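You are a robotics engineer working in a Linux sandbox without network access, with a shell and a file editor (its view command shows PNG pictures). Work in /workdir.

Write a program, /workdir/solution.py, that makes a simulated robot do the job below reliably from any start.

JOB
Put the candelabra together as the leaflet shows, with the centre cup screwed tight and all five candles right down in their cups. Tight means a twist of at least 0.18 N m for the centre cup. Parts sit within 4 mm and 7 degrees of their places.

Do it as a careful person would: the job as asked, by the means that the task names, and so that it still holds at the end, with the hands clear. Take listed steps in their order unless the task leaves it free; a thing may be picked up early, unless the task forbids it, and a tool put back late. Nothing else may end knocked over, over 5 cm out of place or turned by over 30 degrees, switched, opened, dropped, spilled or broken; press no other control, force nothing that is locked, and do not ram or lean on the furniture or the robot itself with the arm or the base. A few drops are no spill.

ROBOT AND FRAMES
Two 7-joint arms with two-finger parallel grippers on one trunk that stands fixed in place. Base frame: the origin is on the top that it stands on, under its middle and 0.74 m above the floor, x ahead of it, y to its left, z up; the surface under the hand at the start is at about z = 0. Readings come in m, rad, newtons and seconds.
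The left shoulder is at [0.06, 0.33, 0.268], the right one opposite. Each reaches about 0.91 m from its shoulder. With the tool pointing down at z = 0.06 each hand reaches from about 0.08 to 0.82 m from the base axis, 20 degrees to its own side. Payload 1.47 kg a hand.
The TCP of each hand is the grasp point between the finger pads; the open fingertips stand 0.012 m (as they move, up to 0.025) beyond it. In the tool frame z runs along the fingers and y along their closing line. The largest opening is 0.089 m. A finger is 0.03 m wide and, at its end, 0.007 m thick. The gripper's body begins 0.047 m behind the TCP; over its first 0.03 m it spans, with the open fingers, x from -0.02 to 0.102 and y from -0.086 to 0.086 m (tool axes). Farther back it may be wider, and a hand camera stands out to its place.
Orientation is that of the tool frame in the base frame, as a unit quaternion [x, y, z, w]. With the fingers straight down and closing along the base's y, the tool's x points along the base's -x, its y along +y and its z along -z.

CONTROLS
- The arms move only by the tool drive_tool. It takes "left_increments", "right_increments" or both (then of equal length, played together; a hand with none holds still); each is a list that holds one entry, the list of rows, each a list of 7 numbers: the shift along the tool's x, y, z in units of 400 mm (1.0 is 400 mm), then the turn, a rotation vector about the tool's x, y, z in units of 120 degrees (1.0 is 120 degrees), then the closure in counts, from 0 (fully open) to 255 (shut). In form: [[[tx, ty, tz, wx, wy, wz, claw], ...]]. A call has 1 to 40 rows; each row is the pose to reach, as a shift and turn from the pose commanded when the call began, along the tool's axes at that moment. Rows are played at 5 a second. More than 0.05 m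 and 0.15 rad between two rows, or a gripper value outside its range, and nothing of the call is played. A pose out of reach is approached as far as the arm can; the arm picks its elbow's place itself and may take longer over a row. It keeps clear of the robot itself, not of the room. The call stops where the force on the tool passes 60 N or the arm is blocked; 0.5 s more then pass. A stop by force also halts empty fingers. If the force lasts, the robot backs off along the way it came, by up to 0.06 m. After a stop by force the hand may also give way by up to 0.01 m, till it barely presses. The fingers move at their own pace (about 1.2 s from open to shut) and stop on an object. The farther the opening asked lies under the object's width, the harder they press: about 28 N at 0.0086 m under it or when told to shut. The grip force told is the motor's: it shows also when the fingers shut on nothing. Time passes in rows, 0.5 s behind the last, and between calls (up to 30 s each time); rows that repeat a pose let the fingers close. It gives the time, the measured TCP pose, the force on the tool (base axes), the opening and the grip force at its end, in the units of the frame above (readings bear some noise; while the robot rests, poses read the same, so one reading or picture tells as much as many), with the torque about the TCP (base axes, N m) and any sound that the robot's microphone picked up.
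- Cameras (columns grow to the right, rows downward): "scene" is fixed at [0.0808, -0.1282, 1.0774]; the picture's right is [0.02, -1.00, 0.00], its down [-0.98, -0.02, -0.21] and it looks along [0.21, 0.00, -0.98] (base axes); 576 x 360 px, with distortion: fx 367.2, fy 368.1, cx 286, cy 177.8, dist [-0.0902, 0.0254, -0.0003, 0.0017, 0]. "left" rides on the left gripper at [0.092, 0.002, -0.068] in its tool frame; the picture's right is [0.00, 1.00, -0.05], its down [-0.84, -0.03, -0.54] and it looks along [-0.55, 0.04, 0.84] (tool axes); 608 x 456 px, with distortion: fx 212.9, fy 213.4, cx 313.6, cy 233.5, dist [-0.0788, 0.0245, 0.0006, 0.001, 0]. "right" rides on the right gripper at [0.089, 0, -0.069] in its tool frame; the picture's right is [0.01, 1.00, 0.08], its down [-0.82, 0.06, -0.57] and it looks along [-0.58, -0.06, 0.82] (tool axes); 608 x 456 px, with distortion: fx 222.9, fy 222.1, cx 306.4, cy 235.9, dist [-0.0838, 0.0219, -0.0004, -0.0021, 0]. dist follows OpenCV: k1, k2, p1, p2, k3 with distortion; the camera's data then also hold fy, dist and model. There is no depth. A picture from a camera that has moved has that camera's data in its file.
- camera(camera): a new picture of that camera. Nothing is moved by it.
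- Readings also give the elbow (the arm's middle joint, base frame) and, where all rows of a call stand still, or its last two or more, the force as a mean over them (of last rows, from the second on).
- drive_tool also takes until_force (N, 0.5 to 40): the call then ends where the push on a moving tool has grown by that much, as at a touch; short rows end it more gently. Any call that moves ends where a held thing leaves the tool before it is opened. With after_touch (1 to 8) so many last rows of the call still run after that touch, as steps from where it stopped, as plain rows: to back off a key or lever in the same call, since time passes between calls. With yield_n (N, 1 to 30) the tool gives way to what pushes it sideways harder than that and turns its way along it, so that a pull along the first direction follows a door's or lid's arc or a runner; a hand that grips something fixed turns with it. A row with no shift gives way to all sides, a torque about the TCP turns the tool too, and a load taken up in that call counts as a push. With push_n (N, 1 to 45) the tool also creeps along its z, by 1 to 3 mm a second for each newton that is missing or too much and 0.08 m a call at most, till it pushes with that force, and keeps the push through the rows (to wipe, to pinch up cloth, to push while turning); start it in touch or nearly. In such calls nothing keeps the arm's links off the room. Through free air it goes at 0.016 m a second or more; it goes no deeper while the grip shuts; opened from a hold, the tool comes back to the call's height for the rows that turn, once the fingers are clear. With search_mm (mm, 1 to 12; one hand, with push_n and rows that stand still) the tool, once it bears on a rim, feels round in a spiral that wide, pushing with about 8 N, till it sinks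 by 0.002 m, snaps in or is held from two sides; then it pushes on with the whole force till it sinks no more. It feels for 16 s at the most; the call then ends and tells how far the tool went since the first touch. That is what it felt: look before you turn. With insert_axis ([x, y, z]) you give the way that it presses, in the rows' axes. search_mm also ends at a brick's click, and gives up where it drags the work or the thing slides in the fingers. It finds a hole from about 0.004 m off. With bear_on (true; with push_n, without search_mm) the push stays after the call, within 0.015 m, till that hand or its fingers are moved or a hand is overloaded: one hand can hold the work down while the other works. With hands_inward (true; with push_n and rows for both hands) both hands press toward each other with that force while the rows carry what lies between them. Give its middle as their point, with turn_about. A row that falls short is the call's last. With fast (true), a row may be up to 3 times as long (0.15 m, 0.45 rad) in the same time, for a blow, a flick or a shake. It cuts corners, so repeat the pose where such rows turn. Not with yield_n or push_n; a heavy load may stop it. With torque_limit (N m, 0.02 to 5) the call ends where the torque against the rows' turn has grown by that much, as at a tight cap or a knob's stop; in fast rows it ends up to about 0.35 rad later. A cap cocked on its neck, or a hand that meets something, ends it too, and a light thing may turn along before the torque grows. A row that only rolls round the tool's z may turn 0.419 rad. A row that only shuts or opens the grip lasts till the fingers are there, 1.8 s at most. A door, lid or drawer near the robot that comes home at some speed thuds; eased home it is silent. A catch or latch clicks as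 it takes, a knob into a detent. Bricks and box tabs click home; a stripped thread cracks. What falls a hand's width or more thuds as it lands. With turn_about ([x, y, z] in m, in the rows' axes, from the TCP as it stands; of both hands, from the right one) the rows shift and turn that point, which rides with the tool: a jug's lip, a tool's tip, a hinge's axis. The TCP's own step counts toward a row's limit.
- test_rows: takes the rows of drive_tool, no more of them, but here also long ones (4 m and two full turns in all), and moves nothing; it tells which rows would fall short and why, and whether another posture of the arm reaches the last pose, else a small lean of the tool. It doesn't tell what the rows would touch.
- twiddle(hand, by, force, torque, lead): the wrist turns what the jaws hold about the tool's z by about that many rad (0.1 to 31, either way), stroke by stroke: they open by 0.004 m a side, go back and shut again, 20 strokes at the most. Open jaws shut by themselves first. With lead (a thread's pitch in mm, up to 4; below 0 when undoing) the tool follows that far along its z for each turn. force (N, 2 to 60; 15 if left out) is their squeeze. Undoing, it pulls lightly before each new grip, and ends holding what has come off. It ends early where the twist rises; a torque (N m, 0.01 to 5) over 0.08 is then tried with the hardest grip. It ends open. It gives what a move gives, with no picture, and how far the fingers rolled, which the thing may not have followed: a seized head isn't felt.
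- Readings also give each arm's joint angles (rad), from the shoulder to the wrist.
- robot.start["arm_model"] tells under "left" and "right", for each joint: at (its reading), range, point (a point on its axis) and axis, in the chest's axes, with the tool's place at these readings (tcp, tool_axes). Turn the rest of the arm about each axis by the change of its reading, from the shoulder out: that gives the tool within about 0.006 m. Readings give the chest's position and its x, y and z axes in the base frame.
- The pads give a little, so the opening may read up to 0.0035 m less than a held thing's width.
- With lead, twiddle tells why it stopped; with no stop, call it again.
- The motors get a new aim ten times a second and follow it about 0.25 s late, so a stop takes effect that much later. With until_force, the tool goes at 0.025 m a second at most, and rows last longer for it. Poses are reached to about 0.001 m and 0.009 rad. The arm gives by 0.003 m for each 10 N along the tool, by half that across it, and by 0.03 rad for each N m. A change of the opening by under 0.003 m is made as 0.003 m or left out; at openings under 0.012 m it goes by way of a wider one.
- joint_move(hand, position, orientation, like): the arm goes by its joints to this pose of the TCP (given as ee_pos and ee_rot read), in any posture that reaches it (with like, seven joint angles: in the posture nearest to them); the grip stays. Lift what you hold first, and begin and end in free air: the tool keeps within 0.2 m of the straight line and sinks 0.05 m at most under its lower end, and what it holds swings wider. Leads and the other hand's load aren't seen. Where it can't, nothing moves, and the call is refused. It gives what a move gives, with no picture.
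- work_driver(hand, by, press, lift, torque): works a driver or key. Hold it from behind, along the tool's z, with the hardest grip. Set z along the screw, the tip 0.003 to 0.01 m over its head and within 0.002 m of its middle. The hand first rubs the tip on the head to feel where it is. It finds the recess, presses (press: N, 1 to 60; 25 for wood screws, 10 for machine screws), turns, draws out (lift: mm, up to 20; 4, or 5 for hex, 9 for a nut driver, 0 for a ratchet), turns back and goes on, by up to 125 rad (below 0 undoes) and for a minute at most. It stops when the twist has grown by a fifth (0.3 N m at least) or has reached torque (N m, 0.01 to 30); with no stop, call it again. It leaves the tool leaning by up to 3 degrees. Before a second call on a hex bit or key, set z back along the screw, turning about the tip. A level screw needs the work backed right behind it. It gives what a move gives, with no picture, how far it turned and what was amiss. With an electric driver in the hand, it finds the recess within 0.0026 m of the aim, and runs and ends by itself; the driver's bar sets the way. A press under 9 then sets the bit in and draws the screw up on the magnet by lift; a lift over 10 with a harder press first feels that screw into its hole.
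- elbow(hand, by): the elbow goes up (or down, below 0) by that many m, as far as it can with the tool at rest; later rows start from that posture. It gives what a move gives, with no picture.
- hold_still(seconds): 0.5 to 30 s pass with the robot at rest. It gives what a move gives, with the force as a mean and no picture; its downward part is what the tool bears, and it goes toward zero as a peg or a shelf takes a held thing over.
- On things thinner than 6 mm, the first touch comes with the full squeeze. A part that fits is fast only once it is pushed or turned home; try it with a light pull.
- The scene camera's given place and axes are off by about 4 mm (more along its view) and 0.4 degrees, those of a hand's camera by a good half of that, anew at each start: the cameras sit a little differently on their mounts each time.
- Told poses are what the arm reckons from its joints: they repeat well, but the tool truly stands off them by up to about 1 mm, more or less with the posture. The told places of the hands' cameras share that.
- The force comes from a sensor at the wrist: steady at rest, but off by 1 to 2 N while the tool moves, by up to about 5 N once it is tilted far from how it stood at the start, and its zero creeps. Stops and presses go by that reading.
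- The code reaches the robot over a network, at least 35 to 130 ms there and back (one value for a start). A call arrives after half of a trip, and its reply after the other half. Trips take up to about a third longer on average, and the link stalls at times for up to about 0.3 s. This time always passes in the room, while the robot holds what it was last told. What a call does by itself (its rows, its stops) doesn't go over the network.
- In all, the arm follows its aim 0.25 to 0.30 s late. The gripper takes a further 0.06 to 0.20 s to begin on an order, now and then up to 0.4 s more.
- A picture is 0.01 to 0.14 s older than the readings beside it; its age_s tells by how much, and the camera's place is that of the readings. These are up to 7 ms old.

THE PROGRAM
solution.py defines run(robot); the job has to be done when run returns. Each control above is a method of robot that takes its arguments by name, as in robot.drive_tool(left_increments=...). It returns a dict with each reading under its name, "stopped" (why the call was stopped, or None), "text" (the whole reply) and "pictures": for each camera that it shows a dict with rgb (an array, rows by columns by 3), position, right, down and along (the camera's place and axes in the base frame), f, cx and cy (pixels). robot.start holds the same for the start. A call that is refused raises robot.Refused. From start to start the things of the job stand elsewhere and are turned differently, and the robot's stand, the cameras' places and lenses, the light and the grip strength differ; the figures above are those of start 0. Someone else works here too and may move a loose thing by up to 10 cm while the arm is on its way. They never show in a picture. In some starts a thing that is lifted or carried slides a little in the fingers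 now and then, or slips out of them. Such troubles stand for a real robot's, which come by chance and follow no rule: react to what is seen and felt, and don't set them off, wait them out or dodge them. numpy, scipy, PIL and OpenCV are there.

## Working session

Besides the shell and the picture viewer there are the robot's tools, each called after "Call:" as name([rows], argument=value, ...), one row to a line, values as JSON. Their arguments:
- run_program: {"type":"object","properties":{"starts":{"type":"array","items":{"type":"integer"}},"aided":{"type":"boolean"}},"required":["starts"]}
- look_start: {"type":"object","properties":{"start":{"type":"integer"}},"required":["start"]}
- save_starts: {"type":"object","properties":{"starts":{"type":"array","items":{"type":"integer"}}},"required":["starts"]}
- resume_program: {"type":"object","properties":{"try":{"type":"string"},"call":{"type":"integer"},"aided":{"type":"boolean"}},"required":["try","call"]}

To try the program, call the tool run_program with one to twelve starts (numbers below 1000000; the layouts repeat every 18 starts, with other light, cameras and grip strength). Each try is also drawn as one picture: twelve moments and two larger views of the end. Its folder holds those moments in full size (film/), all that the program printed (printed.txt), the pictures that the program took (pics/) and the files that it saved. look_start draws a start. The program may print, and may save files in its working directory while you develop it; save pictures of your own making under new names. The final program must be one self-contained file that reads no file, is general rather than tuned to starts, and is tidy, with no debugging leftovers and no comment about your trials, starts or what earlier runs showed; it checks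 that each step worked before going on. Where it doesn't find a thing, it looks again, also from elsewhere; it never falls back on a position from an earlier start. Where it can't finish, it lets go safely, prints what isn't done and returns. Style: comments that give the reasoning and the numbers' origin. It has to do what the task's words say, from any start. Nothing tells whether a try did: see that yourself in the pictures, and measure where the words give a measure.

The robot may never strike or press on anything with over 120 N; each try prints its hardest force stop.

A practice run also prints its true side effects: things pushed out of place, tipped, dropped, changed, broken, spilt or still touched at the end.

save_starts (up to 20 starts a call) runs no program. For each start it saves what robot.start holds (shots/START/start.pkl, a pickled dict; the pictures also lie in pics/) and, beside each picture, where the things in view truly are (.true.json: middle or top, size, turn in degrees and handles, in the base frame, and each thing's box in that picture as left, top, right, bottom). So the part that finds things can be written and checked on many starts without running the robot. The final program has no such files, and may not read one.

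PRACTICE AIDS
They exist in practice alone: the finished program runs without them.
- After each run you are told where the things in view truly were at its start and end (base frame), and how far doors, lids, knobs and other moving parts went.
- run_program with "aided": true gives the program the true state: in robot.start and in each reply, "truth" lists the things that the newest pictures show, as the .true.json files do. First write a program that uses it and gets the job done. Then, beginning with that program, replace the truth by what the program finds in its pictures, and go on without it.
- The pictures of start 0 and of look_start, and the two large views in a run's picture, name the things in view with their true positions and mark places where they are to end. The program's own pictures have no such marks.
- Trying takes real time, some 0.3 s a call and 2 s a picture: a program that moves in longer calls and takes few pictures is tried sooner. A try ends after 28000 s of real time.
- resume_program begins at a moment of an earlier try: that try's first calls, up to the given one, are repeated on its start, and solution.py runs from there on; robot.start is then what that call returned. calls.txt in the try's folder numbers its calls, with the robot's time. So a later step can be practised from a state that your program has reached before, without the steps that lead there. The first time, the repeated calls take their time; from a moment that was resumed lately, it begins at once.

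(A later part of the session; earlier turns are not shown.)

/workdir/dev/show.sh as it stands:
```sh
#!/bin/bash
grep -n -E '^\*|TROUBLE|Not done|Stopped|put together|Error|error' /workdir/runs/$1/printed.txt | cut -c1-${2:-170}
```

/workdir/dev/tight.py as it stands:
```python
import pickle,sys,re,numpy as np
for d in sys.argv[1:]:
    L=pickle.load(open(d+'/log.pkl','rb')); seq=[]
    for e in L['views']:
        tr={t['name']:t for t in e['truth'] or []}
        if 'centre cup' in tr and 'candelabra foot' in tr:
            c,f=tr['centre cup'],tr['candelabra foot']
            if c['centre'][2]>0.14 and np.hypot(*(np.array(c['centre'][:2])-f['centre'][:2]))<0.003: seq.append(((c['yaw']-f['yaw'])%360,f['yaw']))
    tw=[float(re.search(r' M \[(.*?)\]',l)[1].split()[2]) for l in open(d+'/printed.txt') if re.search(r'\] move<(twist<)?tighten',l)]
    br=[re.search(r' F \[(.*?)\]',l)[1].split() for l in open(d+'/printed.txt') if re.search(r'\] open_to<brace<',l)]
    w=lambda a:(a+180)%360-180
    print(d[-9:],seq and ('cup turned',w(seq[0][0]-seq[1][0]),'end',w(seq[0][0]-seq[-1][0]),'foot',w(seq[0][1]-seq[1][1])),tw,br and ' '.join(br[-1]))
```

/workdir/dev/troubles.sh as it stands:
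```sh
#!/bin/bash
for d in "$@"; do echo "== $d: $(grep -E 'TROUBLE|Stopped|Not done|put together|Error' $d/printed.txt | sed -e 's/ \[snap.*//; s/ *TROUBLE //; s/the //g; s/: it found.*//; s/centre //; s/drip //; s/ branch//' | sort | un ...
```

```bash
cd /workdir && dev/troubles.sh runs/060_start* | cut -c1-260; python3 dev/tight.py runs/060_* | cut -c1-200; for r in 060_start2040 060_start2029; do echo == $r; dev/show.sh $r | grep -v "sight_held\|====\|candidates\|find\|track candle\|track drip" | cut -c1-150 | grep -B2 -A3 TROUBLE | head -50; done; ls start0/pics; ls view | head -50
```

```text
== runs/060_start2028: 1 The candelabra is put together.;1 long is not where it was; | centre carry,drip carry,
== runs/060_start2029: 1 The candelabra is put together.;1 pan is not between fingers as it should be;1 stand is not where it was; | centre carry,centre carry,drip carry,
== runs/060_start2030: 1 The candelabra is put together.;1 left hand was held up;2 no free way for left hand; | centre carry,candle carry,candle carry,candle carry,candle carry,candle carry,
== runs/060_start2031: 1 The candelabra is put together.; | 
== runs/060_start2032: 1 The candelabra is put together.;1 no free way for left hand; | long carry,centre carry,candle carry,candle carry,candle carry,
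== runs/060_start2033: 1 The candelabra is put together.; | centre carry,centre carry,
== runs/060_start2034: 1 The candelabra is put together.;1 candle does not sit in its place;1 cup is not where it was;1 left arm refused a move;2 neither hand gets at long;2 no free way for left hand;1 no room for left hand;1 no room for right hand; | centre c
== runs/060_start2035: 1 The candelabra is put together.;1 cup slipped out of right hand;2 no room for left hand; | bead carry,centre carry,centre carry,centre carry,drip carry,long carry,
== runs/060_start2037: 1 The candelabra is put together.;1 long is not where it was; | drip carry,bead carry,short carry,centre carry,candle carry,candle carry,candle carry,
== runs/060_start2040: 1 The candelabra is put together.;1 cup is not between fingers as it should be;1 cup slipped out of right hand;3 left arm refused a move; | centre carry,centre carry,centre carry,centre carry,centre carry,candle carry,
== runs/060_start2041: 1 The candelabra is put together.;1 no free way for right hand;2 right arm refused a move; | centre carry,drip carry,candle carry,candle carry,candle carry,candle carry,candle carry,bead carry,centre carry,drip carry,candle carry,
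== runs/060_start2044: 1 The candelabra is put together.;1 right arm refused a move; | drip carry,short carry,drip carry,candle carry,candle carry,candle carry,
start2028 ('cup turned', 26.0, 'end', 26.0, 'foot', 0.0) [-0.03, 0.11, 0.12, 0.13, 0.19, 0.2, 0.23, 0.23, 0.25, 0.35] -1.5 0. 1.
start2029 ('cup turned', 0.0, 'end', 44.0, 'foot', 0.0) [0.01, 0.06, 0.11, 0.11, 0.13, 0.15, 0.16, 0.17, 0.2, 0.23, 0.23, 0.26, 0.28, 0.01, 0.33, 0.34, 0.37] -0.8 -0.7 -0.6
start2030 ('cup turned', 23.0, 'end', 23.0, 'foot', 0.0) [0.0, 0.16, 0.19, 0.2, 0.24, 0.23, 0.36, 0.27, 0.43] 1.2 1.4 0.2
start2031 ('cup turned', 33.0, 'end', 33.0, 'foot', 0.0) [0.0, 0.14, 0.13, 0.15, 0.17, 0.2, 0.24, 0.21, 0.27, 0.32, 0.3, 0.38] -1.6 1. 1.6
start2032 ('cup turned', 29.0, 'end', 29.0, 'foot', 0.0) [0.0, 0.13, 0.15, 0.16, 0.18, 0.2, 0.24, 0.25, 0.28, 0.34, 0.38] -0.4 1.1 -3.
start2033 ('cup turned', 21.0, 'end', 21.0, 'foot', 0.0) [0.01, 0.17, 0.21, 0.23, 0.26, 0.3, 0.32, 0.25, 0.23, 0.32, 0.34, 0.35] -1.3 0.7 0.2
start2034 ('cup turned', 26.0, 'end', 26.0, 'foot', 0.0) [-0.01, 0.12, 0.15, 0.13, 0.21, 0.17, 0.2, 0.25, 0.32, 0.33] -1.5 -0.2 -0.6
start2035 ('cup turned', 24.0, 'end', 23.0, 'foot', 0.0) [0.02, 0.02, 0.26, 0.28, 0.31, 0.35, 0.36] -0.5 4.2 0.3
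start2037 ('cup turned', 32.0, 'end', 32.0, 'foot', 0.0) [0.0, 0.13, 0.12, 0.15, 0.17, 0.21, 0.24, 0.26, 0.26, 0.3, 0.31, 0.33] 0.5 -0.9 0.1
start2040 ('cup turned', 26.0, 'end', 26.0, 'foot', 0.0) [-0.02, 0.1, 0.13, 0.17, 0.22, 0.23, 0.24, 0.29, 0.3, 0.35] -1.2 -1.5 0.8
start2041 ('cup turned', 23.0, 'end', 22.0, 'foot', 0.0) [0.01, 0.19, 0.17, 0.23, 0.24, 0.28, 0.3, 0.35, 0.39] 1. -1.7 -0.5
start2044 ('cup turned', 26.0, 'end', 25.0, 'foot', 0.0) [0.0, 0.12, 0.11, 0.13, 0.17, 0.24, 0.27, 0.27, 0.35, 0.37] -1.4 0.9 0.
== 060_start2040
256:* plan #3 centre cup right slant -0 cost 0.21 from [ 0.18  0.12 -0.01]/0 to [0.39 0.09 0.14]/0 fit (1.8s)
266:* track centre cup 0.60 err [-0.2  0.8  1.2] tilt 0.0/0 (0.1s)
269:  TROUBLE the centre cup slipped out of the right hand [snap 6]
283:* track foot 0.50 err [-0.5  0.6  0.7] yaw -1.1 tilt 0.0/0 (0.3s)
298:  TROUBLE the left arm refused a move: it found no way there; nothing moved [snap 8]
299:  TROUBLE the left arm refused a move: it found no way there; nothing moved [snap 9]
300:  TROUBLE the left arm refused a move: it found no way there; nothing moved [snap 10]
301:* identify centre cup 0.00 err [  35.5 -560.     6.2] tilt 0.0/79 (2.0s)
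318:* identify centre cup 0.36 err [ 2.  -0.1 -0.3] tilt 90.0/79 (12.5s)
321:* plan #3 centre cup right slant -90 cost 2.84 from [0.17 0.14 0.01]/90 to [0.16 0.1  0.01]/90 carry (17.3s)
--
381:* track centre cup 0.35 err [ -5.7 -11.2  -0.3] tilt 90.0/79 (0.1s)
384:* track centre cup 0.41 err [ -6.6 -13.2  -0.3] tilt 90.0/79 (0.1s)
387:  TROUBLE the centre cup is not between the fingers as it should be [snap 13]
400:* track foot 0.51 err [-0.4  0.8  0.7] yaw -1.1 tilt 0.0/0 (0.3s)
427:* identify centre cup 0.04 err [492.8   3.3  -0.3] tilt 90.0/79 (6.2s)
438:* identify centre cup 0.36 err [ 0.  -1.  -0.3] tilt 90.0/79 (7.1s)
== 060_start2029
274:* lower centre cup True calls 1 off(tool) [-0.1  0.1 -0.3] (0.0s)
283:* track foot 0.21 err [-0.4 -6.5  0.4] yaw 12.7 tilt 0.0/0 (0.2s)
284:  TROUBLE the stand is not where it was [snap 6]
295:* track foot 0.53 err [-0.5  0.7  0.4] yaw 12.8 tilt 0.0/0 (0.3s)
304:* track foot 0.59 err [-0.5  0.6  0.4] yaw 12.8 tilt 0.0/0 (0.4s)
305:* gauge centre cup rise -0.2 agree 0.58 err [-0.5  0.6  0.9] tilt 0.0/0 (1.4s)
--
370:* plan #5 drip pan left slant -0 cost 0.89 from [ 0.63  0.34 -0.  ]/0 to [ 0.38 -0.04 -0.  ]/0 carry (9.3s)
391:* plan #5 drip pan right slant -0 cost 0.18 from [ 0.38 -0.04 -0.  ]/0 to [0.29 0.17 0.11]/0 fit (3.4s)
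404:  TROUBLE the drip pan is not between the fingers as it should be [snap 13]
415:* track foot 0.56 err [0.1 0.7 0.4] yaw 13.0 tilt 0.0/0 (0.3s)
435:* identify drip pan 0.81 err [-0.2 -0.1 -0.1] tilt 0.0/0 (2.5s)
438:* plan #5 drip pan right slant -0 cost 0.10 from [ 0.46 -0.1  -0.  ]/0 to [0.29 0.17 0.11]/0 fit (3.3s)
000_left.json
000_left.png
000_right.json
000_right.png
000_scene.json
000_scene.png
a.png
b.png
c.png
d.png
h1.png
leaf.png
pics.png
pics0.png
pics1.png
scenes0.png
scenes1.png
```

View /workdir/view/leaf.png

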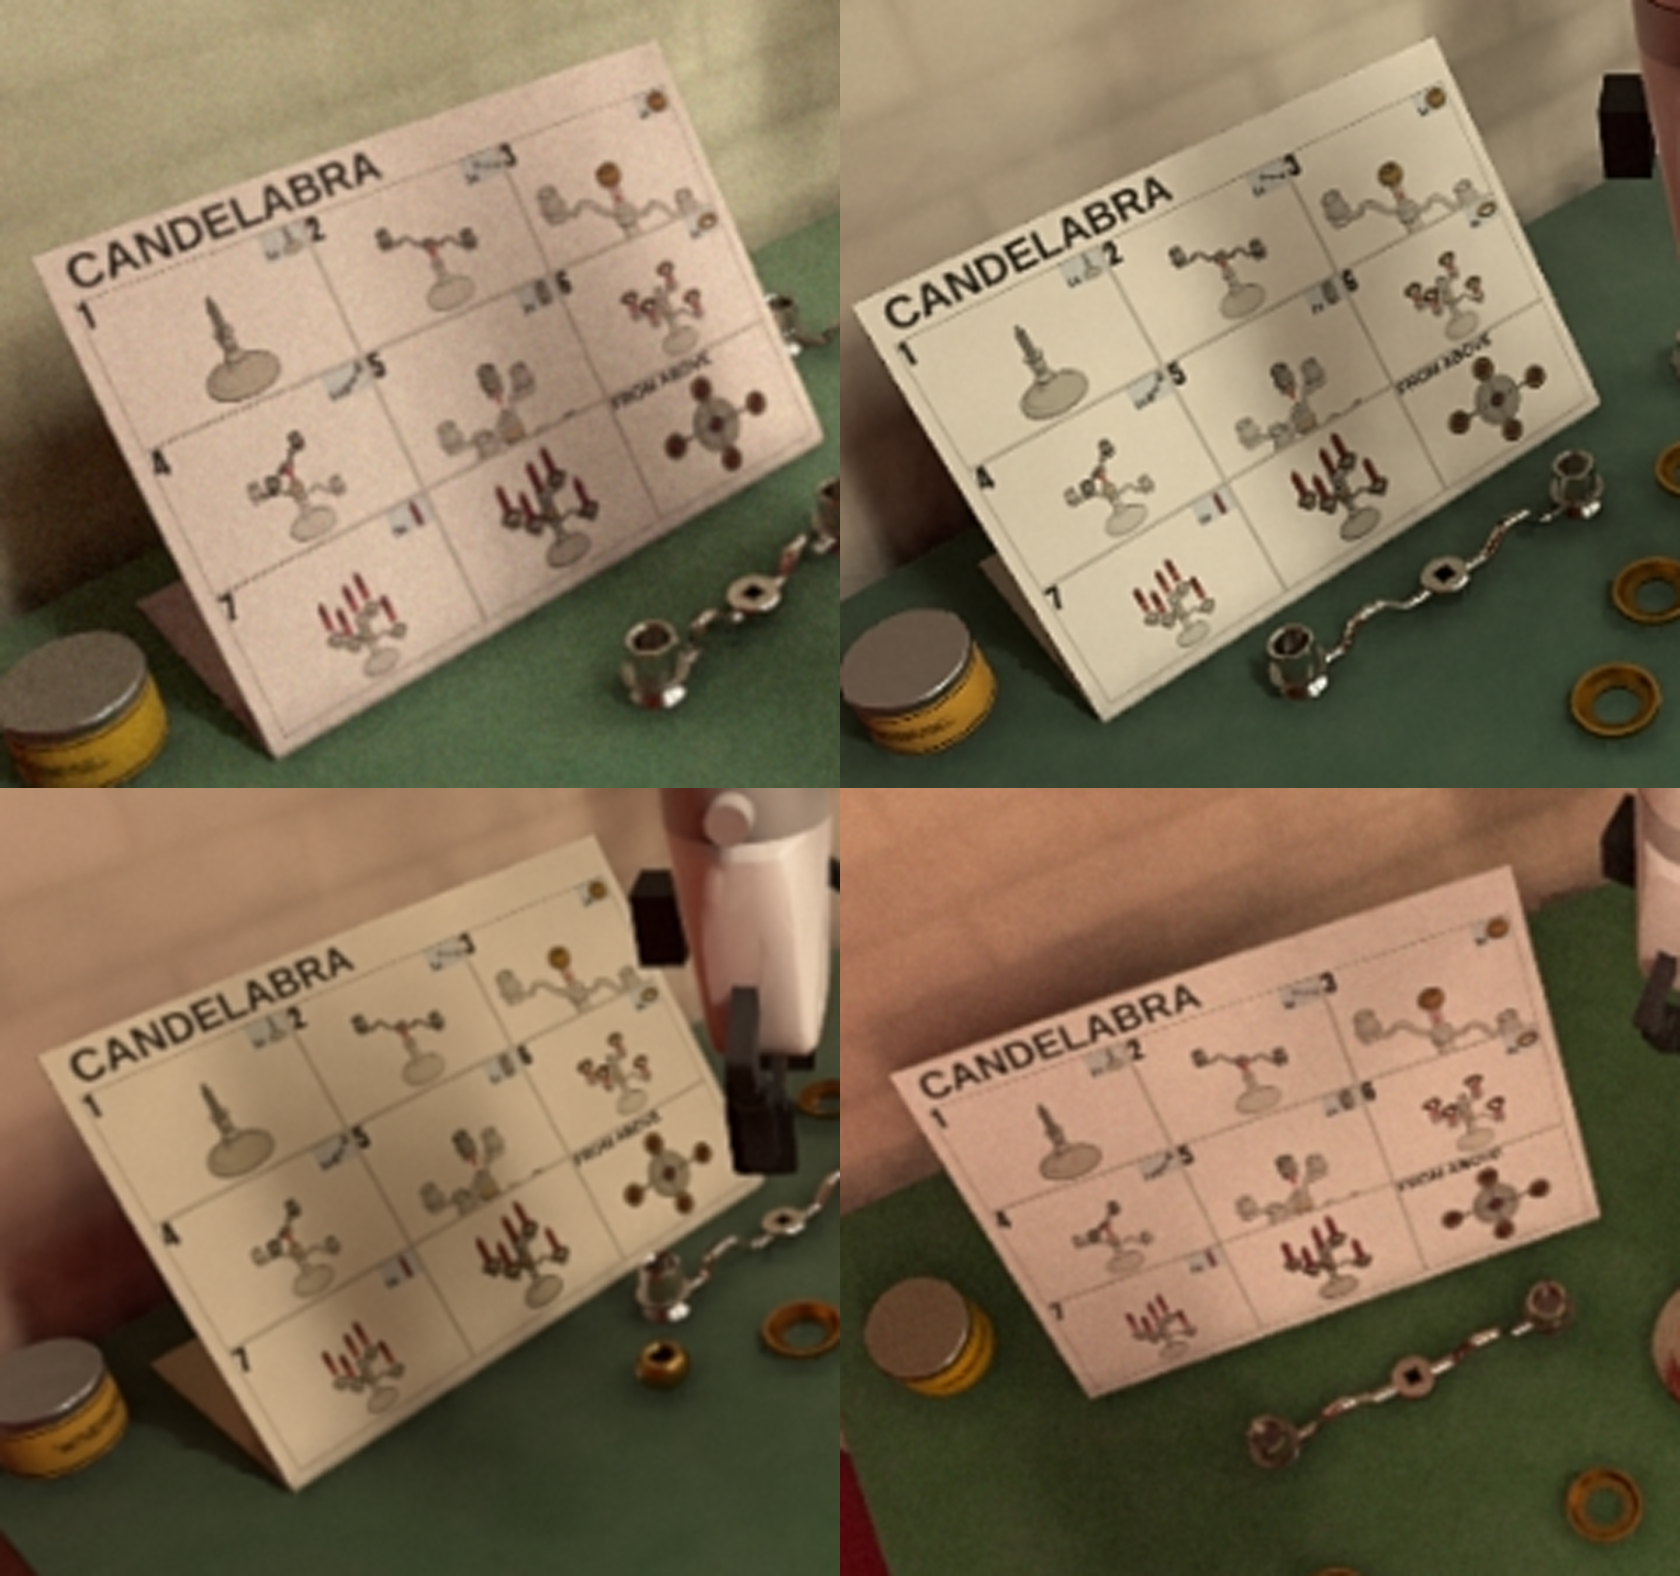

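Call:
run_program(starts=[2036,2038,2039,2042,2043,2045,2046,2048,2050,2053,2055,2059], aided=true)

```text
start 2036: the program ran to its end; ended at 1052 s after 454 calls; force stops 0; side effects: none; picture: runs/061_start2036/film.png
truly, at the start (base frame, m): long branch middle [0.692, 0.24, 0.017], turned 36.0 degrees; spacer bead middle [0.339, 0.421, 0.007], turned 84.0 degrees; short branch middle [0.438, -0.061, 0.017], turned -117.0 degrees; drip pan middle [0.365, 0.301, 0.001], turned -35.0 degrees; drip pan middle [0.678, 0.423, 0.001], turned -50.0 degrees; drip pan middle [0.478, 0.375, 0.001], turned -128.0 degrees; drip pan middle [0.517, 0.525, 0.001], turned -81.0 degrees; red candle middle [0.189, 0.086, 0.05], turned -179.0 degrees; red candle middle [0.145, 0.046, 0.05], turned 1.0 degrees; red candle middle [0.101, 0.005, 0.05], turned -79.0 degrees; red candle middle [0.208, 0.022, 0.05], turned -17.0 degrees; red candle middle [0.164, -0.019, 0.05], turned 22.0 degrees; centre cup middle [0.305, 0.127, 0.013], turned 112.0 degrees; candelabra foot middle [0.411, 0.167, 0.077], turned -166.0 degrees; candle holder block middle [0.165, 0.024, 0.008], turned -138.0 degrees
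truly, at the end (base frame, m): long branch middle [0.412, 0.164, 0.112], turned 14.0 degrees; spacer bead middle [0.411, 0.164, 0.118], turned -60.0 degrees; short branch middle [0.412, 0.164, 0.15], turned -77.0 degrees; drip pan middle [0.3, 0.136, 0.114], turned 23.0 degrees; drip pan middle [0.431, 0.082, 0.152], turned 144.0 degrees; drip pan middle [0.524, 0.191, 0.114], turned 21.0 degrees; drip pan middle [0.393, 0.246, 0.152], turned -44.0 degrees; red candle middle [0.3, 0.137, 0.163], turned -74.0 degrees; red candle middle [0.432, 0.081, 0.201], turned 36.0 degrees; red candle middle [0.413, 0.164, 0.221], turned -89.0 degrees; red candle middle [0.524, 0.191, 0.163], turned -162.0 degrees; red candle middle [0.392, 0.247, 0.201], turned 104.0 degrees; centre cup middle [0.412, 0.164, 0.168], turned 98.0 degrees; wax taper tin middle [0.299, -0.346, 0.062], turned -94.0 degrees; silver polish tin middle [0.255, -0.444, 0.047], turned -95.0 degrees
                                                                                                                                                                                                                                                                                                                                                                                                                                                                                                                                                                                                                                                                                                                                                                                                                                                                                                                                                                                                                                                                                                                                                                                                                                                                                                                                                                                                                                                                              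                                                                                                                                                                                                                                                                                                                                                                                                                                                                                                                                                                                                                                                                                                                                                                                                                                                                                                                                                                                                                                                                                          
cpu 268 calls 454 views 96

start 2038: the program ran to its end; ended at 938 s after 407 calls; force stops 0; side effects: none; picture: runs/061_start2038/film.png
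truly, at the start (base frame, m): long branch middle [0.546, 0.1, 0.02], turned 59.0 degrees; spacer bead middle [0.562, -0.118, 0.01], turned 119.0 degrees; short branch middle [0.322, -0.117, 0.02], turned -133.0 degrees; drip pan middle [0.519, 0.22, 0.005], turned 72.0 degrees; drip pan middle [0.279, 0.221, 0.005], turned -86.0 degrees; drip pan middle [0.667, 0.272, 0.005], turned -52.0 degrees; drip pan middle [0.548, 0.396, 0.005], turned -3.0 degrees; red candle middle [0.227, 0.103, 0.053], turned 32.0 degrees; red candle middle [0.181, 0.065, 0.053], turned -21.0 degrees; red candle middle [0.135, 0.027, 0.053], turned 121.0 degrees; red candle middle [0.242, 0.038, 0.053], turned -19.0 degrees; red candle middle [0.196, 0.0, 0.053], turned 37.0 degrees; centre cup middle [0.29, 0.125, 0.022], turned -122.0 degrees; candelabra foot middle [0.437, 0.132, 0.08], turned -97.0 degrees; candle holder block middle [0.2, 0.042, 0.011], turned -141.0 degrees; leaflet middle [0.809, 0.093, 0.132], turned -142.0 degrees
truly, at the end (base frame, m): long branch middle [0.436, 0.132, 0.115], turned -99.0 degrees; spacer bead middle [0.436, 0.132, 0.121], turned 177.0 degrees; short branch middle [0.437, 0.133, 0.153], turned 170.0 degrees; drip pan middle [0.418, 0.018, 0.118], turned -73.0 degrees; drip pan middle [0.456, 0.246, 0.118], turned -50.0 degrees; drip pan middle [0.52, 0.118, 0.156], turned 50.0 degrees; drip pan middle [0.353, 0.147, 0.156], turned -125.0 degrees; red candle middle [0.418, 0.019, 0.166], turned 136.0 degrees; red candle middle [0.52, 0.118, 0.204], turned 104.0 degrees; red candle middle [0.436, 0.131, 0.225], turned -46.0 degrees; red candle middle [0.455, 0.246, 0.166], turned -139.0 degrees; red candle middle [0.353, 0.147, 0.204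], turned 95.0 degrees; centre cup middle [0.436, 0.133, 0.171], turned -135.0 degrees; wax taper tin middle [0.326, -0.322, 0.065], turned -156.0 degrees; silver polish tin middle [0.184, -0.47, 0.05], turned -101.0 degrees
                                                                                                                                                                                                                                                                                                                                                                                                                                                                                                                                                                                                                                                                                                                                                                                                                                                                                                                                                                                                                                                                                                                                                                                                                                                                                                                                                                                                                                                                                                                                                                                                                                                                                                                                                                                                                                                                                                                                                                                                                                                                                                                                                                                                                                                               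                                                                                                                                                                                                                                                                                                         
cpu 249 calls 407 views 91

start 2039: the program ran to its end; ended at 1094 s after 459 calls; force stops 0; side effects: none; picture: runs/061_start2039/film.png
truly, at the start (base frame, m): long branch middle [0.599, 0.157, 0.015], turned 44.0 degrees; spacer bead middle [0.385, 0.225, 0.005], turned 91.0 degrees; short branch middle [0.403, -0.141, 0.015], turned 67.0 degrees; drip pan middle [0.204, 0.233, -0.001], turned -156.0 degrees; drip pan middle [0.433, 0.049, -0.001], turned 130.0 degrees; drip pan middle [0.474, 0.256, -0.001], turned -135.0 degrees; drip pan middle [0.455, 0.165, -0.001], turned 88.0 degrees; red candle middle [0.198, -0.054, 0.048], turned -37.0 degrees; red candle middle [0.161, -0.101, 0.048], turned -159.0 degrees; red candle middle [0.123, -0.148, 0.048], turned -179.0 degrees; red candle middle [0.226, -0.115, 0.048], turned 140.0 degrees; red candle middle [0.189, -0.162, 0.048], turned 6.0 degrees; centre cup middle [0.319, -0.063, 0.017], turned -112.0 degrees; leaflet middle [0.725, 0.056, 0.126], turned -135.0 degrees; candelabra foot middle [0.325, 0.072, 0.074], turned -91.0 degrees; candle holder block middle [0.184, -0.12, 0.006], turned -128.0 degrees
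truly, at the end (base frame, m): long branch middle [0.327, 0.07, 0.11], turned 178.0 degrees; spacer bead middle [0.327, 0.071, 0.116], turned 112.0 degrees; short branch middle [0.327, 0.07, 0.148], turned -91.0 degrees; drip pan middle [0.325, -0.015, 0.15], turned -45.0 degrees; drip pan middle [0.443, 0.067, 0.112], turned 151.0 degrees; drip pan middle [0.33, 0.155, 0.15], turned -136.0 degrees; drip pan middle [0.212, 0.074, 0.112], turned -138.0 degrees; red candle middle [0.442, 0.067, 0.161], turned 96.0 degrees; red candle middle [0.325, -0.015, 0.199], turned -94.0 degrees; red candle middle [0.329, 0.07, 0.219], turned 109.0 degrees; red candle middle [0.213, 0.073, 0.161], turned -110.0 degrees; red candle middle [0.329, 0.154, 0.199], turned -108.0 degrees; centre cup middle [0.327, 0.07, 0.166], turned -137.0 degrees; wax taper tin middle [0.261, -0.414, 0.06], turned -110.0 degrees; silver polish tin middle [0.241, -0.525, 0.045], turned -162.0 degrees
                                                                                                                                                                                                                                                                                                                                                                                                                                                                                                                                                                                                                                                                                                                                                                                                                                                                                                                                                                                                                                                                                                                                                                                                                                                                                                                                                                                                                                                                      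                                                                                                                                                                                                                                                                                                                                                                                                                                                                                                                                                                                                                                                                                                                                                                                                                                                                                                                                                                                                                                                                                                  
cpu 271 calls 459 views 94

start 2042: the program ran to its end; ended at 1614 s after 687 calls; force stops 0; side effects: none; picture: runs/061_start2042/film.png
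truly, at the start (base frame, m): long branch middle [0.477, 0.19, 0.016], turned -95.0 degrees; spacer bead middle [0.077, -0.06, 0.006], turned 62.0 degrees; short branch middle [0.571, -0.275, 0.016], turned 130.0 degrees; drip pan middle [0.188, -0.052, 0.001], turned 19.0 degrees; drip pan middle [0.358, -0.038, 0.001], turned -116.0 degrees; drip pan middle [0.607, -0.137, 0.001], turned -104.0 degrees; drip pan middle [0.358, 0.117, 0.001], turned -112.0 degrees; red candle middle [0.253, -0.29, 0.049], turned 27.0 degrees; red candle middle [0.226, -0.344, 0.049], turned 67.0 degrees; red candle middle [0.199, -0.398, 0.049], turned -75.0 degrees; red candle middle [0.293, -0.344, 0.049], turned -72.0 degrees; red candle middle [0.266, -0.398, 0.049], turned -26.0 degrees; centre cup middle [0.433, -0.279, 0.012], turned 59.0 degrees; leaflet middle [0.666, 0.158, 0.128], turned -84.0 degrees; candelabra foot middle [0.387, -0.156, 0.076], turned -135.0 degrees; candle holder block middle [0.253, -0.357, 0.007], turned -117.0 degrees
truly, at the end (base frame, m): long branch middle [0.386, -0.154, 0.111], turned -136.0 degrees; spacer bead middle [0.386, -0.154, 0.117], turned 174.0 degrees; short branch middle [0.386, -0.154, 0.149], turned 135.0 degrees; drip pan middle [0.326, -0.094, 0.152], turned 176.0 degrees; drip pan middle [0.469, -0.074, 0.114], turned -121.0 degrees; drip pan middle [0.303, -0.234, 0.114], turned 112.0 degrees; drip pan middle [0.445, -0.214, 0.152], turned 22.0 degrees; red candle middle [0.469, -0.074, 0.162], turned 96.0 degrees; red candle middle [0.326, -0.094, 0.2], turned -113.0 degrees; red candle middle [0.386, -0.155, 0.22], turned -99.0 degrees; red candle middle [0.303, -0.234, 0.162], turned -52.0 degrees; red candle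 middle [0.446, -0.215, 0.2], turned 67.0 degrees; centre cup middle [0.386, -0.154, 0.167], turned -13.0 degrees; candle holder block middle [0.253, -0.357, 0.007], turned -117.0 degrees
                                                                                                                                                                                                                                                                                                                                                                                                                                                                                                                                                                                                                                                                                                                                                                                                                                                                                                                                                                                                                                                                                                                                                                                                                                                                                                                                                                                                                                                                                                                                                                                                                                                                                                                                                                                                                                                                                                                                                                                                                                                                                                                                                                                                                                                                                                    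                                                                                                                                                                                                                                                                   
cpu 362 calls 687 views 143

start 2043: the program ran to its end; ended at 1140 s after 465 calls; force stops 0; side effects: none; picture: runs/061_start2043/film.png
truly, at the start (base frame, m): long branch middle [0.466, -0.055, 0.015], turned 2.0 degrees; spacer bead middle [0.265, 0.199, 0.005], turned -25.0 degrees; short branch middle [0.562, 0.256, 0.015], turned 56.0 degrees; drip pan middle [0.175, 0.156, -0.001], turned -162.0 degrees; drip pan middle [0.28, 0.368, -0.001], turned -171.0 degrees; drip pan middle [0.425, 0.382, -0.001], turned -42.0 degrees; drip pan middle [0.377, 0.227, -0.001], turned -124.0 degrees; red candle middle [0.176, -0.046, 0.048], turned -104.0 degrees; red candle middle [0.152, -0.101, 0.048], turned -107.0 degrees; red candle middle [0.128, -0.156, 0.048], turned -37.0 degrees; red candle middle [0.219, -0.097, 0.048], turned -10.0 degrees; red candle middle [0.195, -0.152, 0.048], turned -37.0 degrees; centre cup middle [0.258, 0.046, 0.011], turned 146.0 degrees; candelabra foot middle [0.353, 0.121, 0.075], turned -119.0 degrees; leaflet middle [0.747, 0.168, 0.126], turned -132.0 degrees; wax taper tin middle [0.372, -0.335, 0.06], turned -170.0 degrees
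truly, at the end (base frame, m): long branch middle [0.352, 0.121, 0.11], turned 62.0 degrees; spacer bead middle [0.353, 0.121, 0.116], turned -76.0 degrees; short branch middle [0.352, 0.121, 0.148], turned -28.0 degrees; drip pan middle [0.299, 0.019, 0.112], turned 147.0 degrees; drip pan middle [0.428, 0.081, 0.15], turned 72.0 degrees; drip pan middle [0.277, 0.16, 0.15], turned -70.0 degrees; drip pan middle [0.406, 0.223, 0.112], turned -130.0 degrees; red candle middle [0.405, 0.223, 0.161], turned -108.0 degrees; red candle middle [0.428, 0.081, 0.199], turned -179.0 degrees; red candle middle [0.353, 0.119, 0.219], turned -110.0 degrees; red candle middle [0.299, 0.019, 0.161], turned -39.0 degrees; red candle middle [0.278, 0.16, 0.199], turned -154.0 degrees; centre cup middle [0.352, 0.121, 0.166], turned -92.0 degrees; wax taper tin middle [0.372, -0.335, 0.06], turned -170.0 degrees; silver polish tin middle [0.237, -0.528, 0.045], turned -71.0 degrees
                                                                                                                                                                                                                                                                                                                                                                                                                                                                                                                                                                                                                                                                                                                                                                                                                                                                                                                                                                                                                                                                                                                                                                                                                                                                                                                                                                                                                                                                       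                                                                                                                                                                                                                                                                                                                                                                                                                                                                                                                                                                                                                                                                                                                                                                                                                                                                                                                                                                                                                                                                                                
cpu 280 calls 465 views 104

start 2045: the program ran to its end; ended at 1042 s after 440 calls; force stops 0; side effects: none; picture: runs/061_start2045/film.png
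truly, at the start (base frame, m): long branch middle [0.538, 0.135, 0.019], turned -123.0 degrees; spacer bead middle [0.284, 0.275, 0.009], turned -78.0 degrees; short branch middle [0.41, -0.132, 0.019], turned -178.0 degrees; drip pan middle [0.353, 0.306, 0.003], turned -149.0 degrees; drip pan middle [0.508, 0.322, 0.003], turned -35.0 degrees; drip pan middle [0.435, 0.149, 0.003], turned 130.0 degrees; drip pan middle [0.467, 0.252, 0.003], turned 84.0 degrees; red candle middle [0.13, -0.061, 0.052], turned 77.0 degrees; red candle middle [0.093, -0.108, 0.052], turned 124.0 degrees; red candle middle [0.056, -0.155, 0.052], turned 155.0 degrees; red candle middle [0.159, -0.122, 0.052], turned -55.0 degrees; red candle middle [0.122, -0.169, 0.052], turned -61.0 degrees; centre cup middle [0.225, 0.026, 0.021], turned -106.0 degrees; leaflet middle [0.7, 0.025, 0.131], turned -134.0 degrees; candelabra foot middle [0.335, 0.094, 0.079], turned -102.0 degrees
truly, at the end (base frame, m): long branch middle [0.339, 0.097, 0.114], turned -12.0 degrees; spacer bead middle [0.339, 0.097, 0.12], turned 23.0 degrees; short branch middle [0.339, 0.097, 0.152], turned 78.0 degrees; drip pan middle [0.356, 0.18, 0.154], turned 135.0 degrees; drip pan middle [0.321, 0.014, 0.154], turned 42.0 degrees; drip pan middle [0.226, 0.12, 0.116], turned -84.0 degrees; drip pan middle [0.451, 0.074, 0.116], turned 161.0 degrees; red candle middle [0.227, 0.119, 0.165], turned -1.0 degrees; red candle middle [0.356, 0.179, 0.203], turned -23.0 degrees; red candle middle [0.339, 0.097, 0.223], turned 143.0 degrees; red candle middle [0.451, 0.074, 0.165], turned -65.0 degrees; red candle middle [0.32, 0.014, 0.203], turned 108.0 degrees; centre cup middle [0.338, 0.097, 0.17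], turned 170.0 degrees; wax taper tin middle [0.213, -0.418, 0.064], turned -84.0 degrees; silver polish tin middle [0.189, -0.544, 0.049], turned -173.0 degrees
                                                                                                                                                                                                                                                                                                                                                                                                                                                                                                                                                                                                                                                                                                                                                                                                                                                                                                                                                                                                                                                                                                                                                                                                                                                                                                                                                                                                                                                                                                                                                                                                                                                                                                                                                                                                                                                                                                                                                                                                                                                                                                                                                                                                                                                                                                                             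                                                                                                                                                                                                                                           
cpu 262 calls 440 views 94

start 2046: the program ran to its end; ended at 1043 s after 447 calls; force stops 0; side effects: none; picture: runs/061_start2046/film.png
truly, at the start (base frame, m): long branch middle [0.626, 0.25, 0.018], turned -146.0 degrees; spacer bead middle [0.521, 0.395, 0.008], turned 9.0 degrees; short branch middle [0.415, -0.139, 0.018], turned -76.0 degrees; drip pan middle [0.245, 0.12, 0.002], turned 137.0 degrees; drip pan middle [0.482, 0.513, 0.002], turned -172.0 degrees; drip pan middle [0.589, 0.46, 0.002], turned 114.0 degrees; drip pan middle [0.396, 0.289, 0.002], turned 19.0 degrees; red candle middle [0.276, 0.016, 0.051], turned -144.0 degrees; red candle middle [0.233, -0.025, 0.051], turned 92.0 degrees; red candle middle [0.189, -0.066, 0.051], turned -163.0 degrees; red candle middle [0.296, -0.048, 0.051], turned -42.0 degrees; red candle middle [0.252, -0.089, 0.051], turned 98.0 degrees; centre cup middle [0.43, 0.011, 0.02], turned -134.0 degrees; candle holder block middle [0.253, -0.047, 0.009], turned -137.0 degrees; candelabra foot middle [0.406, 0.147, 0.077], turned -70.0 degrees; wax taper tin middle [0.454, -0.362, 0.063], turned -82.0 degrees
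truly, at the end (base frame, m): long branch middle [0.406, 0.147, 0.112], turned 19.0 degrees; spacer bead middle [0.406, 0.147, 0.118], turned -62.0 degrees; short branch middle [0.407, 0.147, 0.15], turned -71.0 degrees; drip pan middle [0.515, 0.185, 0.115], turned -2.0 degrees; drip pan middle [0.379, 0.227, 0.153], turned -40.0 degrees; drip pan middle [0.435, 0.067, 0.153], turned -92.0 degrees; drip pan middle [0.298, 0.11, 0.115], turned -6.0 degrees; red candle middle [0.297, 0.11, 0.163], turned 78.0 degrees; red candle middle [0.434, 0.067, 0.201], turned -46.0 degrees; red candle middle [0.407, 0.148, 0.221], turned -33.0 degrees; red candle middle [0.515, 0.185, 0.163], turned -157.0 degrees; red candle middle [0.379, 0.228, 0.201], turned -85.0 degrees; centre cup middle [0.407, 0.147, 0.168], turned -119.0 degrees; silver polish tin middle [0.363, -0.502, 0.048], turned -156.0 degrees; wax taper tin middle [0.454, -0.362, 0.063], turned -82.0 degrees
                                                                                                                                                                                                                                                                                                                                                                                                                                                                                                                                                                                                                                                                                                                                                                                                                                                                                                                                                                                                                                                                                                                                                                                                                                                                                                                                                                                                                                                                         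                                                                                                                                                                                                                                                                                                                                                                                                                                                                                                                                                                                                                                                                                                                                                                                                                                                                                                                                                                                                                                                                                               
cpu 283 calls 447 views 96

start 2048: the program ran to its end; ended at 1454 s after 614 calls; force stops 0; side effects: none; picture: runs/061_start2048/film.png
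truly, at the start (base frame, m): long branch middle [0.474, -0.023, 0.011], turned 75.0 degrees; spacer bead middle [0.215, -0.269, 0.001], turned -17.0 degrees; short branch middle [0.454, -0.392, 0.011], turned -175.0 degrees; drip pan middle [0.397, -0.064, -0.004], turned 129.0 degrees; drip pan middle [0.232, 0.029, -0.004], turned -65.0 degrees; drip pan middle [0.495, -0.249, -0.004], turned 151.0 degrees; drip pan middle [0.379, 0.143, -0.004], turned 90.0 degrees; red candle middle [0.217, -0.396, 0.044], turned -9.0 degrees; red candle middle [0.213, -0.456, 0.044], turned 168.0 degrees; red candle middle [0.208, -0.515, 0.044], turned -52.0 degrees; red candle middle [0.275, -0.43, 0.044], turned -19.0 degrees; red candle middle [0.27, -0.49, 0.044], turned -92.0 degrees; centre cup middle [0.191, -0.162, 0.007], turned 73.0 degrees; leaflet middle [0.699, -0.035, 0.123], turned -95.0 degrees; candle holder block middle [0.243, -0.458, 0.002], turned -95.0 degrees; candelabra foot middle [0.369, -0.259, 0.071], turned -67.0 degrees
truly, at the end (base frame, m): long branch middle [0.37, -0.258, 0.106], turned -158.0 degrees; spacer bead middle [0.37, -0.258, 0.112], turned -84.0 degrees; short branch middle [0.37, -0.258, 0.144], turned 112.0 degrees; drip pan middle [0.263, -0.301, 0.109], turned 174.0 degrees; drip pan middle [0.401, -0.337, 0.146], turned -133.0 degrees; drip pan middle [0.477, -0.216, 0.108], turned -97.0 degrees; drip pan middle [0.338, -0.179, 0.146], turned -158.0 degrees; red candle middle [0.263, -0.301, 0.157], turned -10.0 degrees; red candle middle [0.402, -0.337, 0.195], turned -148.0 degrees; red candle middle [0.371, -0.258, 0.215], turned 13.0 degrees; red candle middle [0.478, -0.216, 0.157], turned -19.0 degrees; red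 candle middle [0.339, -0.179, 0.195], turned -2.0 degrees; centre cup middle [0.369, -0.258, 0.162], turned 86.0 degrees; candle holder block middle [0.242, -0.458, 0.002], turned -95.0 degrees
                                                                                                                                                                                                                                                                                                                                                                                                                                                                                                                                                                                                                                                                                                                                                                                                                                                                                                                                                                                                                                                                                                                                                                                                                                                                                                                                                                                                                                                                                                                                                                                                                                                                                                                                                                                                                                                                                                                                                                                                                                                                                                                                                                                                                                                                                             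                                                                                                                                                                                                                                                                          
cpu 384 calls 613 views 119

start 2050: the program ran to its end; ended at 1358 s after 582 calls; force stops 0; side effects: none; picture: runs/061_start2050/film.png
truly, at the start (base frame, m): long branch middle [0.436, 0.071, 0.013], turned -84.0 degrees; spacer bead middle [0.145, 0.071, 0.003], turned -62.0 degrees; short branch middle [0.639, -0.224, 0.013], turned -62.0 degrees; drip pan middle [0.345, 0.179, -0.002], turned -158.0 degrees; drip pan middle [0.341, 0.002, -0.002], turned 99.0 degrees; drip pan middle [0.477, -0.143, -0.002], turned -8.0 degrees; drip pan middle [0.237, 0.012, -0.002], turned -37.0 degrees; red candle middle [0.266, -0.335, 0.046], turned -88.0 degrees; red candle middle [0.269, -0.395, 0.046], turned -103.0 degrees; red candle middle [0.272, -0.455, 0.046], turned -46.0 degrees; red candle middle [0.328, -0.362, 0.046], turned 26.0 degrees; red candle middle [0.331, -0.422, 0.046], turned 109.0 degrees; centre cup middle [0.394, -0.273, 0.015], turned -112.0 degrees; leaflet middle [0.589, 0.142, 0.125], turned -84.0 degrees; candelabra foot middle [0.339, -0.154, 0.073], turned -35.0 degrees; candle holder block middle [0.299, -0.393, 0.004], turned -87.0 degrees
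truly, at the end (base frame, m): long branch middle [0.344, -0.146, 0.108], turned -141.0 degrees; spacer bead middle [0.344, -0.146, 0.114], turned -41.0 degrees; short branch middle [0.345, -0.146, 0.146], turned 129.0 degrees; drip pan middle [0.292, -0.08, 0.149], turned -97.0 degrees; drip pan middle [0.255, -0.219, 0.111], turned 166.0 degrees; drip pan middle [0.433, -0.072, 0.111], turned 121.0 degrees; drip pan middle [0.399, -0.212, 0.149], turned -65.0 degrees; red candle middle [0.432, -0.073, 0.159], turned -65.0 degrees; red candle middle [0.398, -0.212, 0.197], turned -100.0 degrees; red candle middle [0.344, -0.146, 0.217], turned -105.0 degrees; red candle middle [0.256, -0.219, 0.159], turned -3.0 degrees; red candle middle [0.291, -0.08, 0.197], turned -29.0 degrees; centre cup middle [0.344, -0.146, 0.164], turned 85.0 degrees; candle holder block middle [0.299, -0.393, 0.004], turned -87.0 degrees
                                                                                                                                                                                                                                                                                                                                                                                                                                                                                                                                                                                                                                                                                                                                                                                                                                                                                                                                                                                                                                                                                                                                                                                                                                                                                                                                                                                                                                                                                                                          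                                                                                                                                                                                                                                                                                                                                                                                                                                                                                                                                                                                                                                                                                                                                                                                                                                                                                                                                                                                                                                             
cpu 311 calls 582 views 120

start 2053: the program ran to its end; ended at 1173 s after 504 calls; force stops 0; side effects: none; picture: runs/061_start2053/film.png
truly, at the start (base frame, m): long branch middle [0.406, 0.362, 0.012], turned 90.0 degrees; spacer bead middle [0.327, 0.245, 0.002], turned -15.0 degrees; short branch middle [0.521, -0.105, 0.012], turned 83.0 degrees; drip pan middle [0.141, 0.132, -0.004], turned 13.0 degrees; drip pan middle [0.255, 0.379, -0.004], turned -89.0 degrees; drip pan middle [0.143, 0.053, -0.004], turned -86.0 degrees; drip pan middle [0.473, 0.095, -0.004], turned -18.0 degrees; red candle middle [0.233, -0.109, 0.045], turned 75.0 degrees; red candle middle [0.248, -0.167, 0.045], turned 12.0 degrees; red candle middle [0.263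, -0.225, 0.045], turned -95.0 degrees; red candle middle [0.299, -0.123, 0.045], turned -120.0 degrees; red candle middle [0.314, -0.181, 0.045], turned 124.0 degrees; centre cup middle [0.232, -0.018, 0.007], turned -87.0 degrees; leaflet middle [0.561, 0.416, 0.123], turned -83.0 degrees; candle holder block middle [0.277, -0.16, 0.003], turned -75.0 degrees; candelabra foot middle [0.321, 0.107, 0.071], turned -84.0 degrees
truly, at the end (base frame, m): long branch middle [0.321, 0.108, 0.106], turned -87.0 degrees; spacer bead middle [0.321, 0.109, 0.112], turned -34.0 degrees; short branch middle [0.321, 0.108, 0.144], turned -177.0 degrees; drip pan middle [0.327, -0.007, 0.109], turned 60.0 degrees; drip pan middle [0.406, 0.113, 0.147], turned -41.0 degrees; drip pan middle [0.235, 0.103, 0.147], turned -38.0 degrees; drip pan middle [0.314, 0.223, 0.109], turned 121.0 degrees; red candle middle [0.327, -0.006, 0.158], turned -102.0 degrees; red candle middle [0.236, 0.104, 0.195], turned 151.0 degrees; red candle middle [0.322, 0.109, 0.216], turned 42.0 degrees; red candle middle [0.316, 0.222, 0.158], turned -94.0 degrees; red candle middle [0.407, 0.113, 0.196], turned 82.0 degrees; centre cup middle [0.321, 0.108, 0.162], turned 123.0 degrees; leaflet middle [0.561, 0.416, 0.123], turned -83.0 degrees; candle holder block middle [0.277, -0.159, 0.003], turned -75.0 degrees; wax taper tin middle [0.704, -0.235, 0.057], turned -114.0 degrees
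                                                                                                                                                                                                                                                                                                                                                                                                                                                                                                                                                                                                                                                                                                                                                                                                                                                                                                                                                                                                                                                                                                                                                                                                                                                                                                                                                                                                                                                                                                                                                                                                                                                                                                                                                                                                                                                                                                                                                                                                                                                                                                                                                                                                                                                                                                                                                                                                                                                                                                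                                                                       
cpu 298 calls 504 views 111

start 2055: the program ran to its end; ended at 1804 s after 769 calls; force stops 0; side effects: none; picture: runs/061_start2055/film.png
truly, at the start (base frame, m): long branch middle [0.458, -0.06, 0.02], turned -103.0 degrees; spacer bead middle [0.384, -0.415, 0.01], turned -106.0 degrees; short branch middle [0.513, -0.501, 0.02], turned -3.0 degrees; drip pan middle [0.176, -0.284, 0.004], turned 102.0 degrees; drip pan middle [0.161, -0.067, 0.004], turned -29.0 degrees; drip pan middle [0.227, -0.104, 0.004], turned -137.0 degrees; drip pan middle [0.368, 0.081, 0.004], turned -125.0 degrees; red candle middle [0.23, -0.471, 0.053], turned 113.0 degrees; red candle middle [0.212, -0.528, 0.053], turned 134.0 degrees; red candle middle [0.193, -0.585, 0.053], turned 4.0 degrees; red candle middle [0.278, -0.518, 0.053], turned 59.0 degrees; red candle middle [0.26, -0.575, 0.053], turned 133.0 degrees; centre cup middle [0.268, -0.398, 0.022], turned -101.0 degrees; leaflet middle [0.608, -0.018, 0.131], turned -96.0 degrees; candelabra foot middle [0.334, -0.261, 0.08], turned -151.0 degrees; candle holder block middle [0.24, -0.537, 0.011], turned -108.0 degrees
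truly, at the end (base frame, m): long branch middle [0.335, -0.26, 0.115], turned -150.0 degrees; spacer bead middle [0.336, -0.26, 0.121], turned 45.0 degrees; short branch middle [0.335, -0.26, 0.153], turned -59.0 degrees; drip pan middle [0.236, -0.318, 0.117], turned -5.0 degrees; drip pan middle [0.379, -0.333, 0.155], turned 115.0 degrees; drip pan middle [0.435, -0.202, 0.117], turned -84.0 degrees; drip pan middle [0.291, -0.188, 0.155], turned 174.0 degrees; red candle middle [0.236, -0.317, 0.166], turned 165.0 degrees; red candle middle [0.379, -0.332, 0.204], turned -82.0 degrees; red candle middle [0.336, -0.26, 0.224], turned 50.0 degrees; red candle middle [0.434, -0.202, 0.166], turned 137.0 degrees; red candle middle [0.293, -0.186, 0.204], turned -152.0 degrees; centre cup middle [0.335, -0.26, 0.171], turned -33.0 degrees; candle holder block middle [0.24, -0.537, 0.011], turned -108.0 degrees
                                                                                                                                                                                                                                                                                                                                                                                                                                                                                                                                                                                                                                                                                                                                                                                                                                                                                                                                                                                                                                                                                                                                                                                                                                                                                                                                                                                                                                                                                                                               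                                                                                                                                                                                                                                                                                                                                                                                                                                                                                                                                                                                                                                                                                                                                                                                                                                                                                                                                                                                                                                        
cpu 474 calls 769 views 149

start 2059: the program ran to its end; ended at 1684 s after 735 calls; force stops 0; side effects: none; picture: runs/061_start2059/film.png
truly, at the start (base frame, m): long branch middle [0.473, 0.219, 0.016], turned -132.0 degrees; spacer bead middle [0.538, 0.377, 0.006], turned 32.0 degrees; short branch middle [0.258, -0.051, 0.016], turned 71.0 degrees; drip pan middle [0.453, 0.031, 0.0], turned 152.0 degrees; drip pan middle [0.255, 0.501, 0.0], turned 136.0 degrees; drip pan middle [0.447, 0.338, 0.0], turned -128.0 degrees; drip pan middle [0.365, 0.281, 0.0], turned -56.0 degrees; red candle middle [0.102, 0.203, 0.049], turned -133.0 degrees; red candle middle [0.069, 0.153, 0.049], turned -131.0 degrees; red candle middle [0.136, 0.145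, 0.049], turned -178.0 degrees; red candle middle [0.104, 0.095, 0.049], turned 79.0 degrees; centre cup middle [0.243, 0.265, 0.018], turned -94.0 degrees; candelabra foot middle [0.298, 0.182, 0.076], turned -162.0 degrees; candle holder block middle [0.095, 0.136, 0.007], turned -123.0 degrees; leaflet middle [0.702, 0.256, 0.128], turned -128.0 degrees
truly, at the end (base frame, m): long branch middle [0.298, 0.182, 0.111], turned -72.0 degrees; spacer bead middle [0.298, 0.183, 0.117], turned -84.0 degrees; short branch middle [0.298, 0.182, 0.149], turned -162.0 degrees; drip pan middle [0.334, 0.073, 0.113], turned -11.0 degrees; drip pan middle [0.379, 0.209, 0.151], turned -26.0 degrees; drip pan middle [0.217, 0.157, 0.151], turned -133.0 degrees; drip pan middle [0.262, 0.292, 0.113], turned -15.0 degrees; red candle middle [0.334, 0.073, 0.162], turned 65.0 degrees; red candle middle [0.379, 0.209, 0.2], turned -64.0 degrees; red candle middle [0.298, 0.182, 0.22], turned -177.0 degrees; red candle middle [0.262, 0.29, 0.162], turned 155.0 degrees; red candle middle [0.216, 0.156, 0.2], turned -60.0 degrees; centre cup middle [0.298, 0.182, 0.167], turned -169.0 degrees; wax taper tin middle [0.301, -0.365, 0.061], turned -80.0 degrees; silver polish tin middle [0.203, -0.43, 0.046], turned -114.0 degrees
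                                                                                                                                                                                                                                                                                                                                                                                                                                                                                                                                                                                                                                                                                                                                                                                                                                                                                                                                                                                                                                                                                                                                                                                                                                                                                                                                                                                                                                                                                                                                                                                                                                                                                                                                                                                                                                                                                                                                                                                                                                                                                                                                                                                                                                                                                                                                                                                                                                                                                                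                                                                       
cpu 405 calls 731 views 142
```

```bash
cd /workdir && cat src/p[1-7]*.py > solution.py && cp solution.py dev/final_062.py && awk 'length>120' solution.py | wc -l && python3 -c "import solution; print('ok')" && wc -l solution.py && grep -n -i -E "truth|debug|open\(|imwrite|pickle|start [0-9]|trial|earlier run" solution.py | head -20; diff dev/final_059.py solution.py
```

```text
0
ok
2008 solution.py
1729c1729,1730
<             if not upright(seat.part) or access > self.access(seat.part) + 0.4:
---
>             worth = 0.4 if access < 1 else 0.15  # two plain grasps; less where the hand would all but touch
>             if not upright(seat.part) or access > self.access(seat.part) + worth:
1737c1738
<         for _ in range(20):
---
>         for _ in range(30):
```

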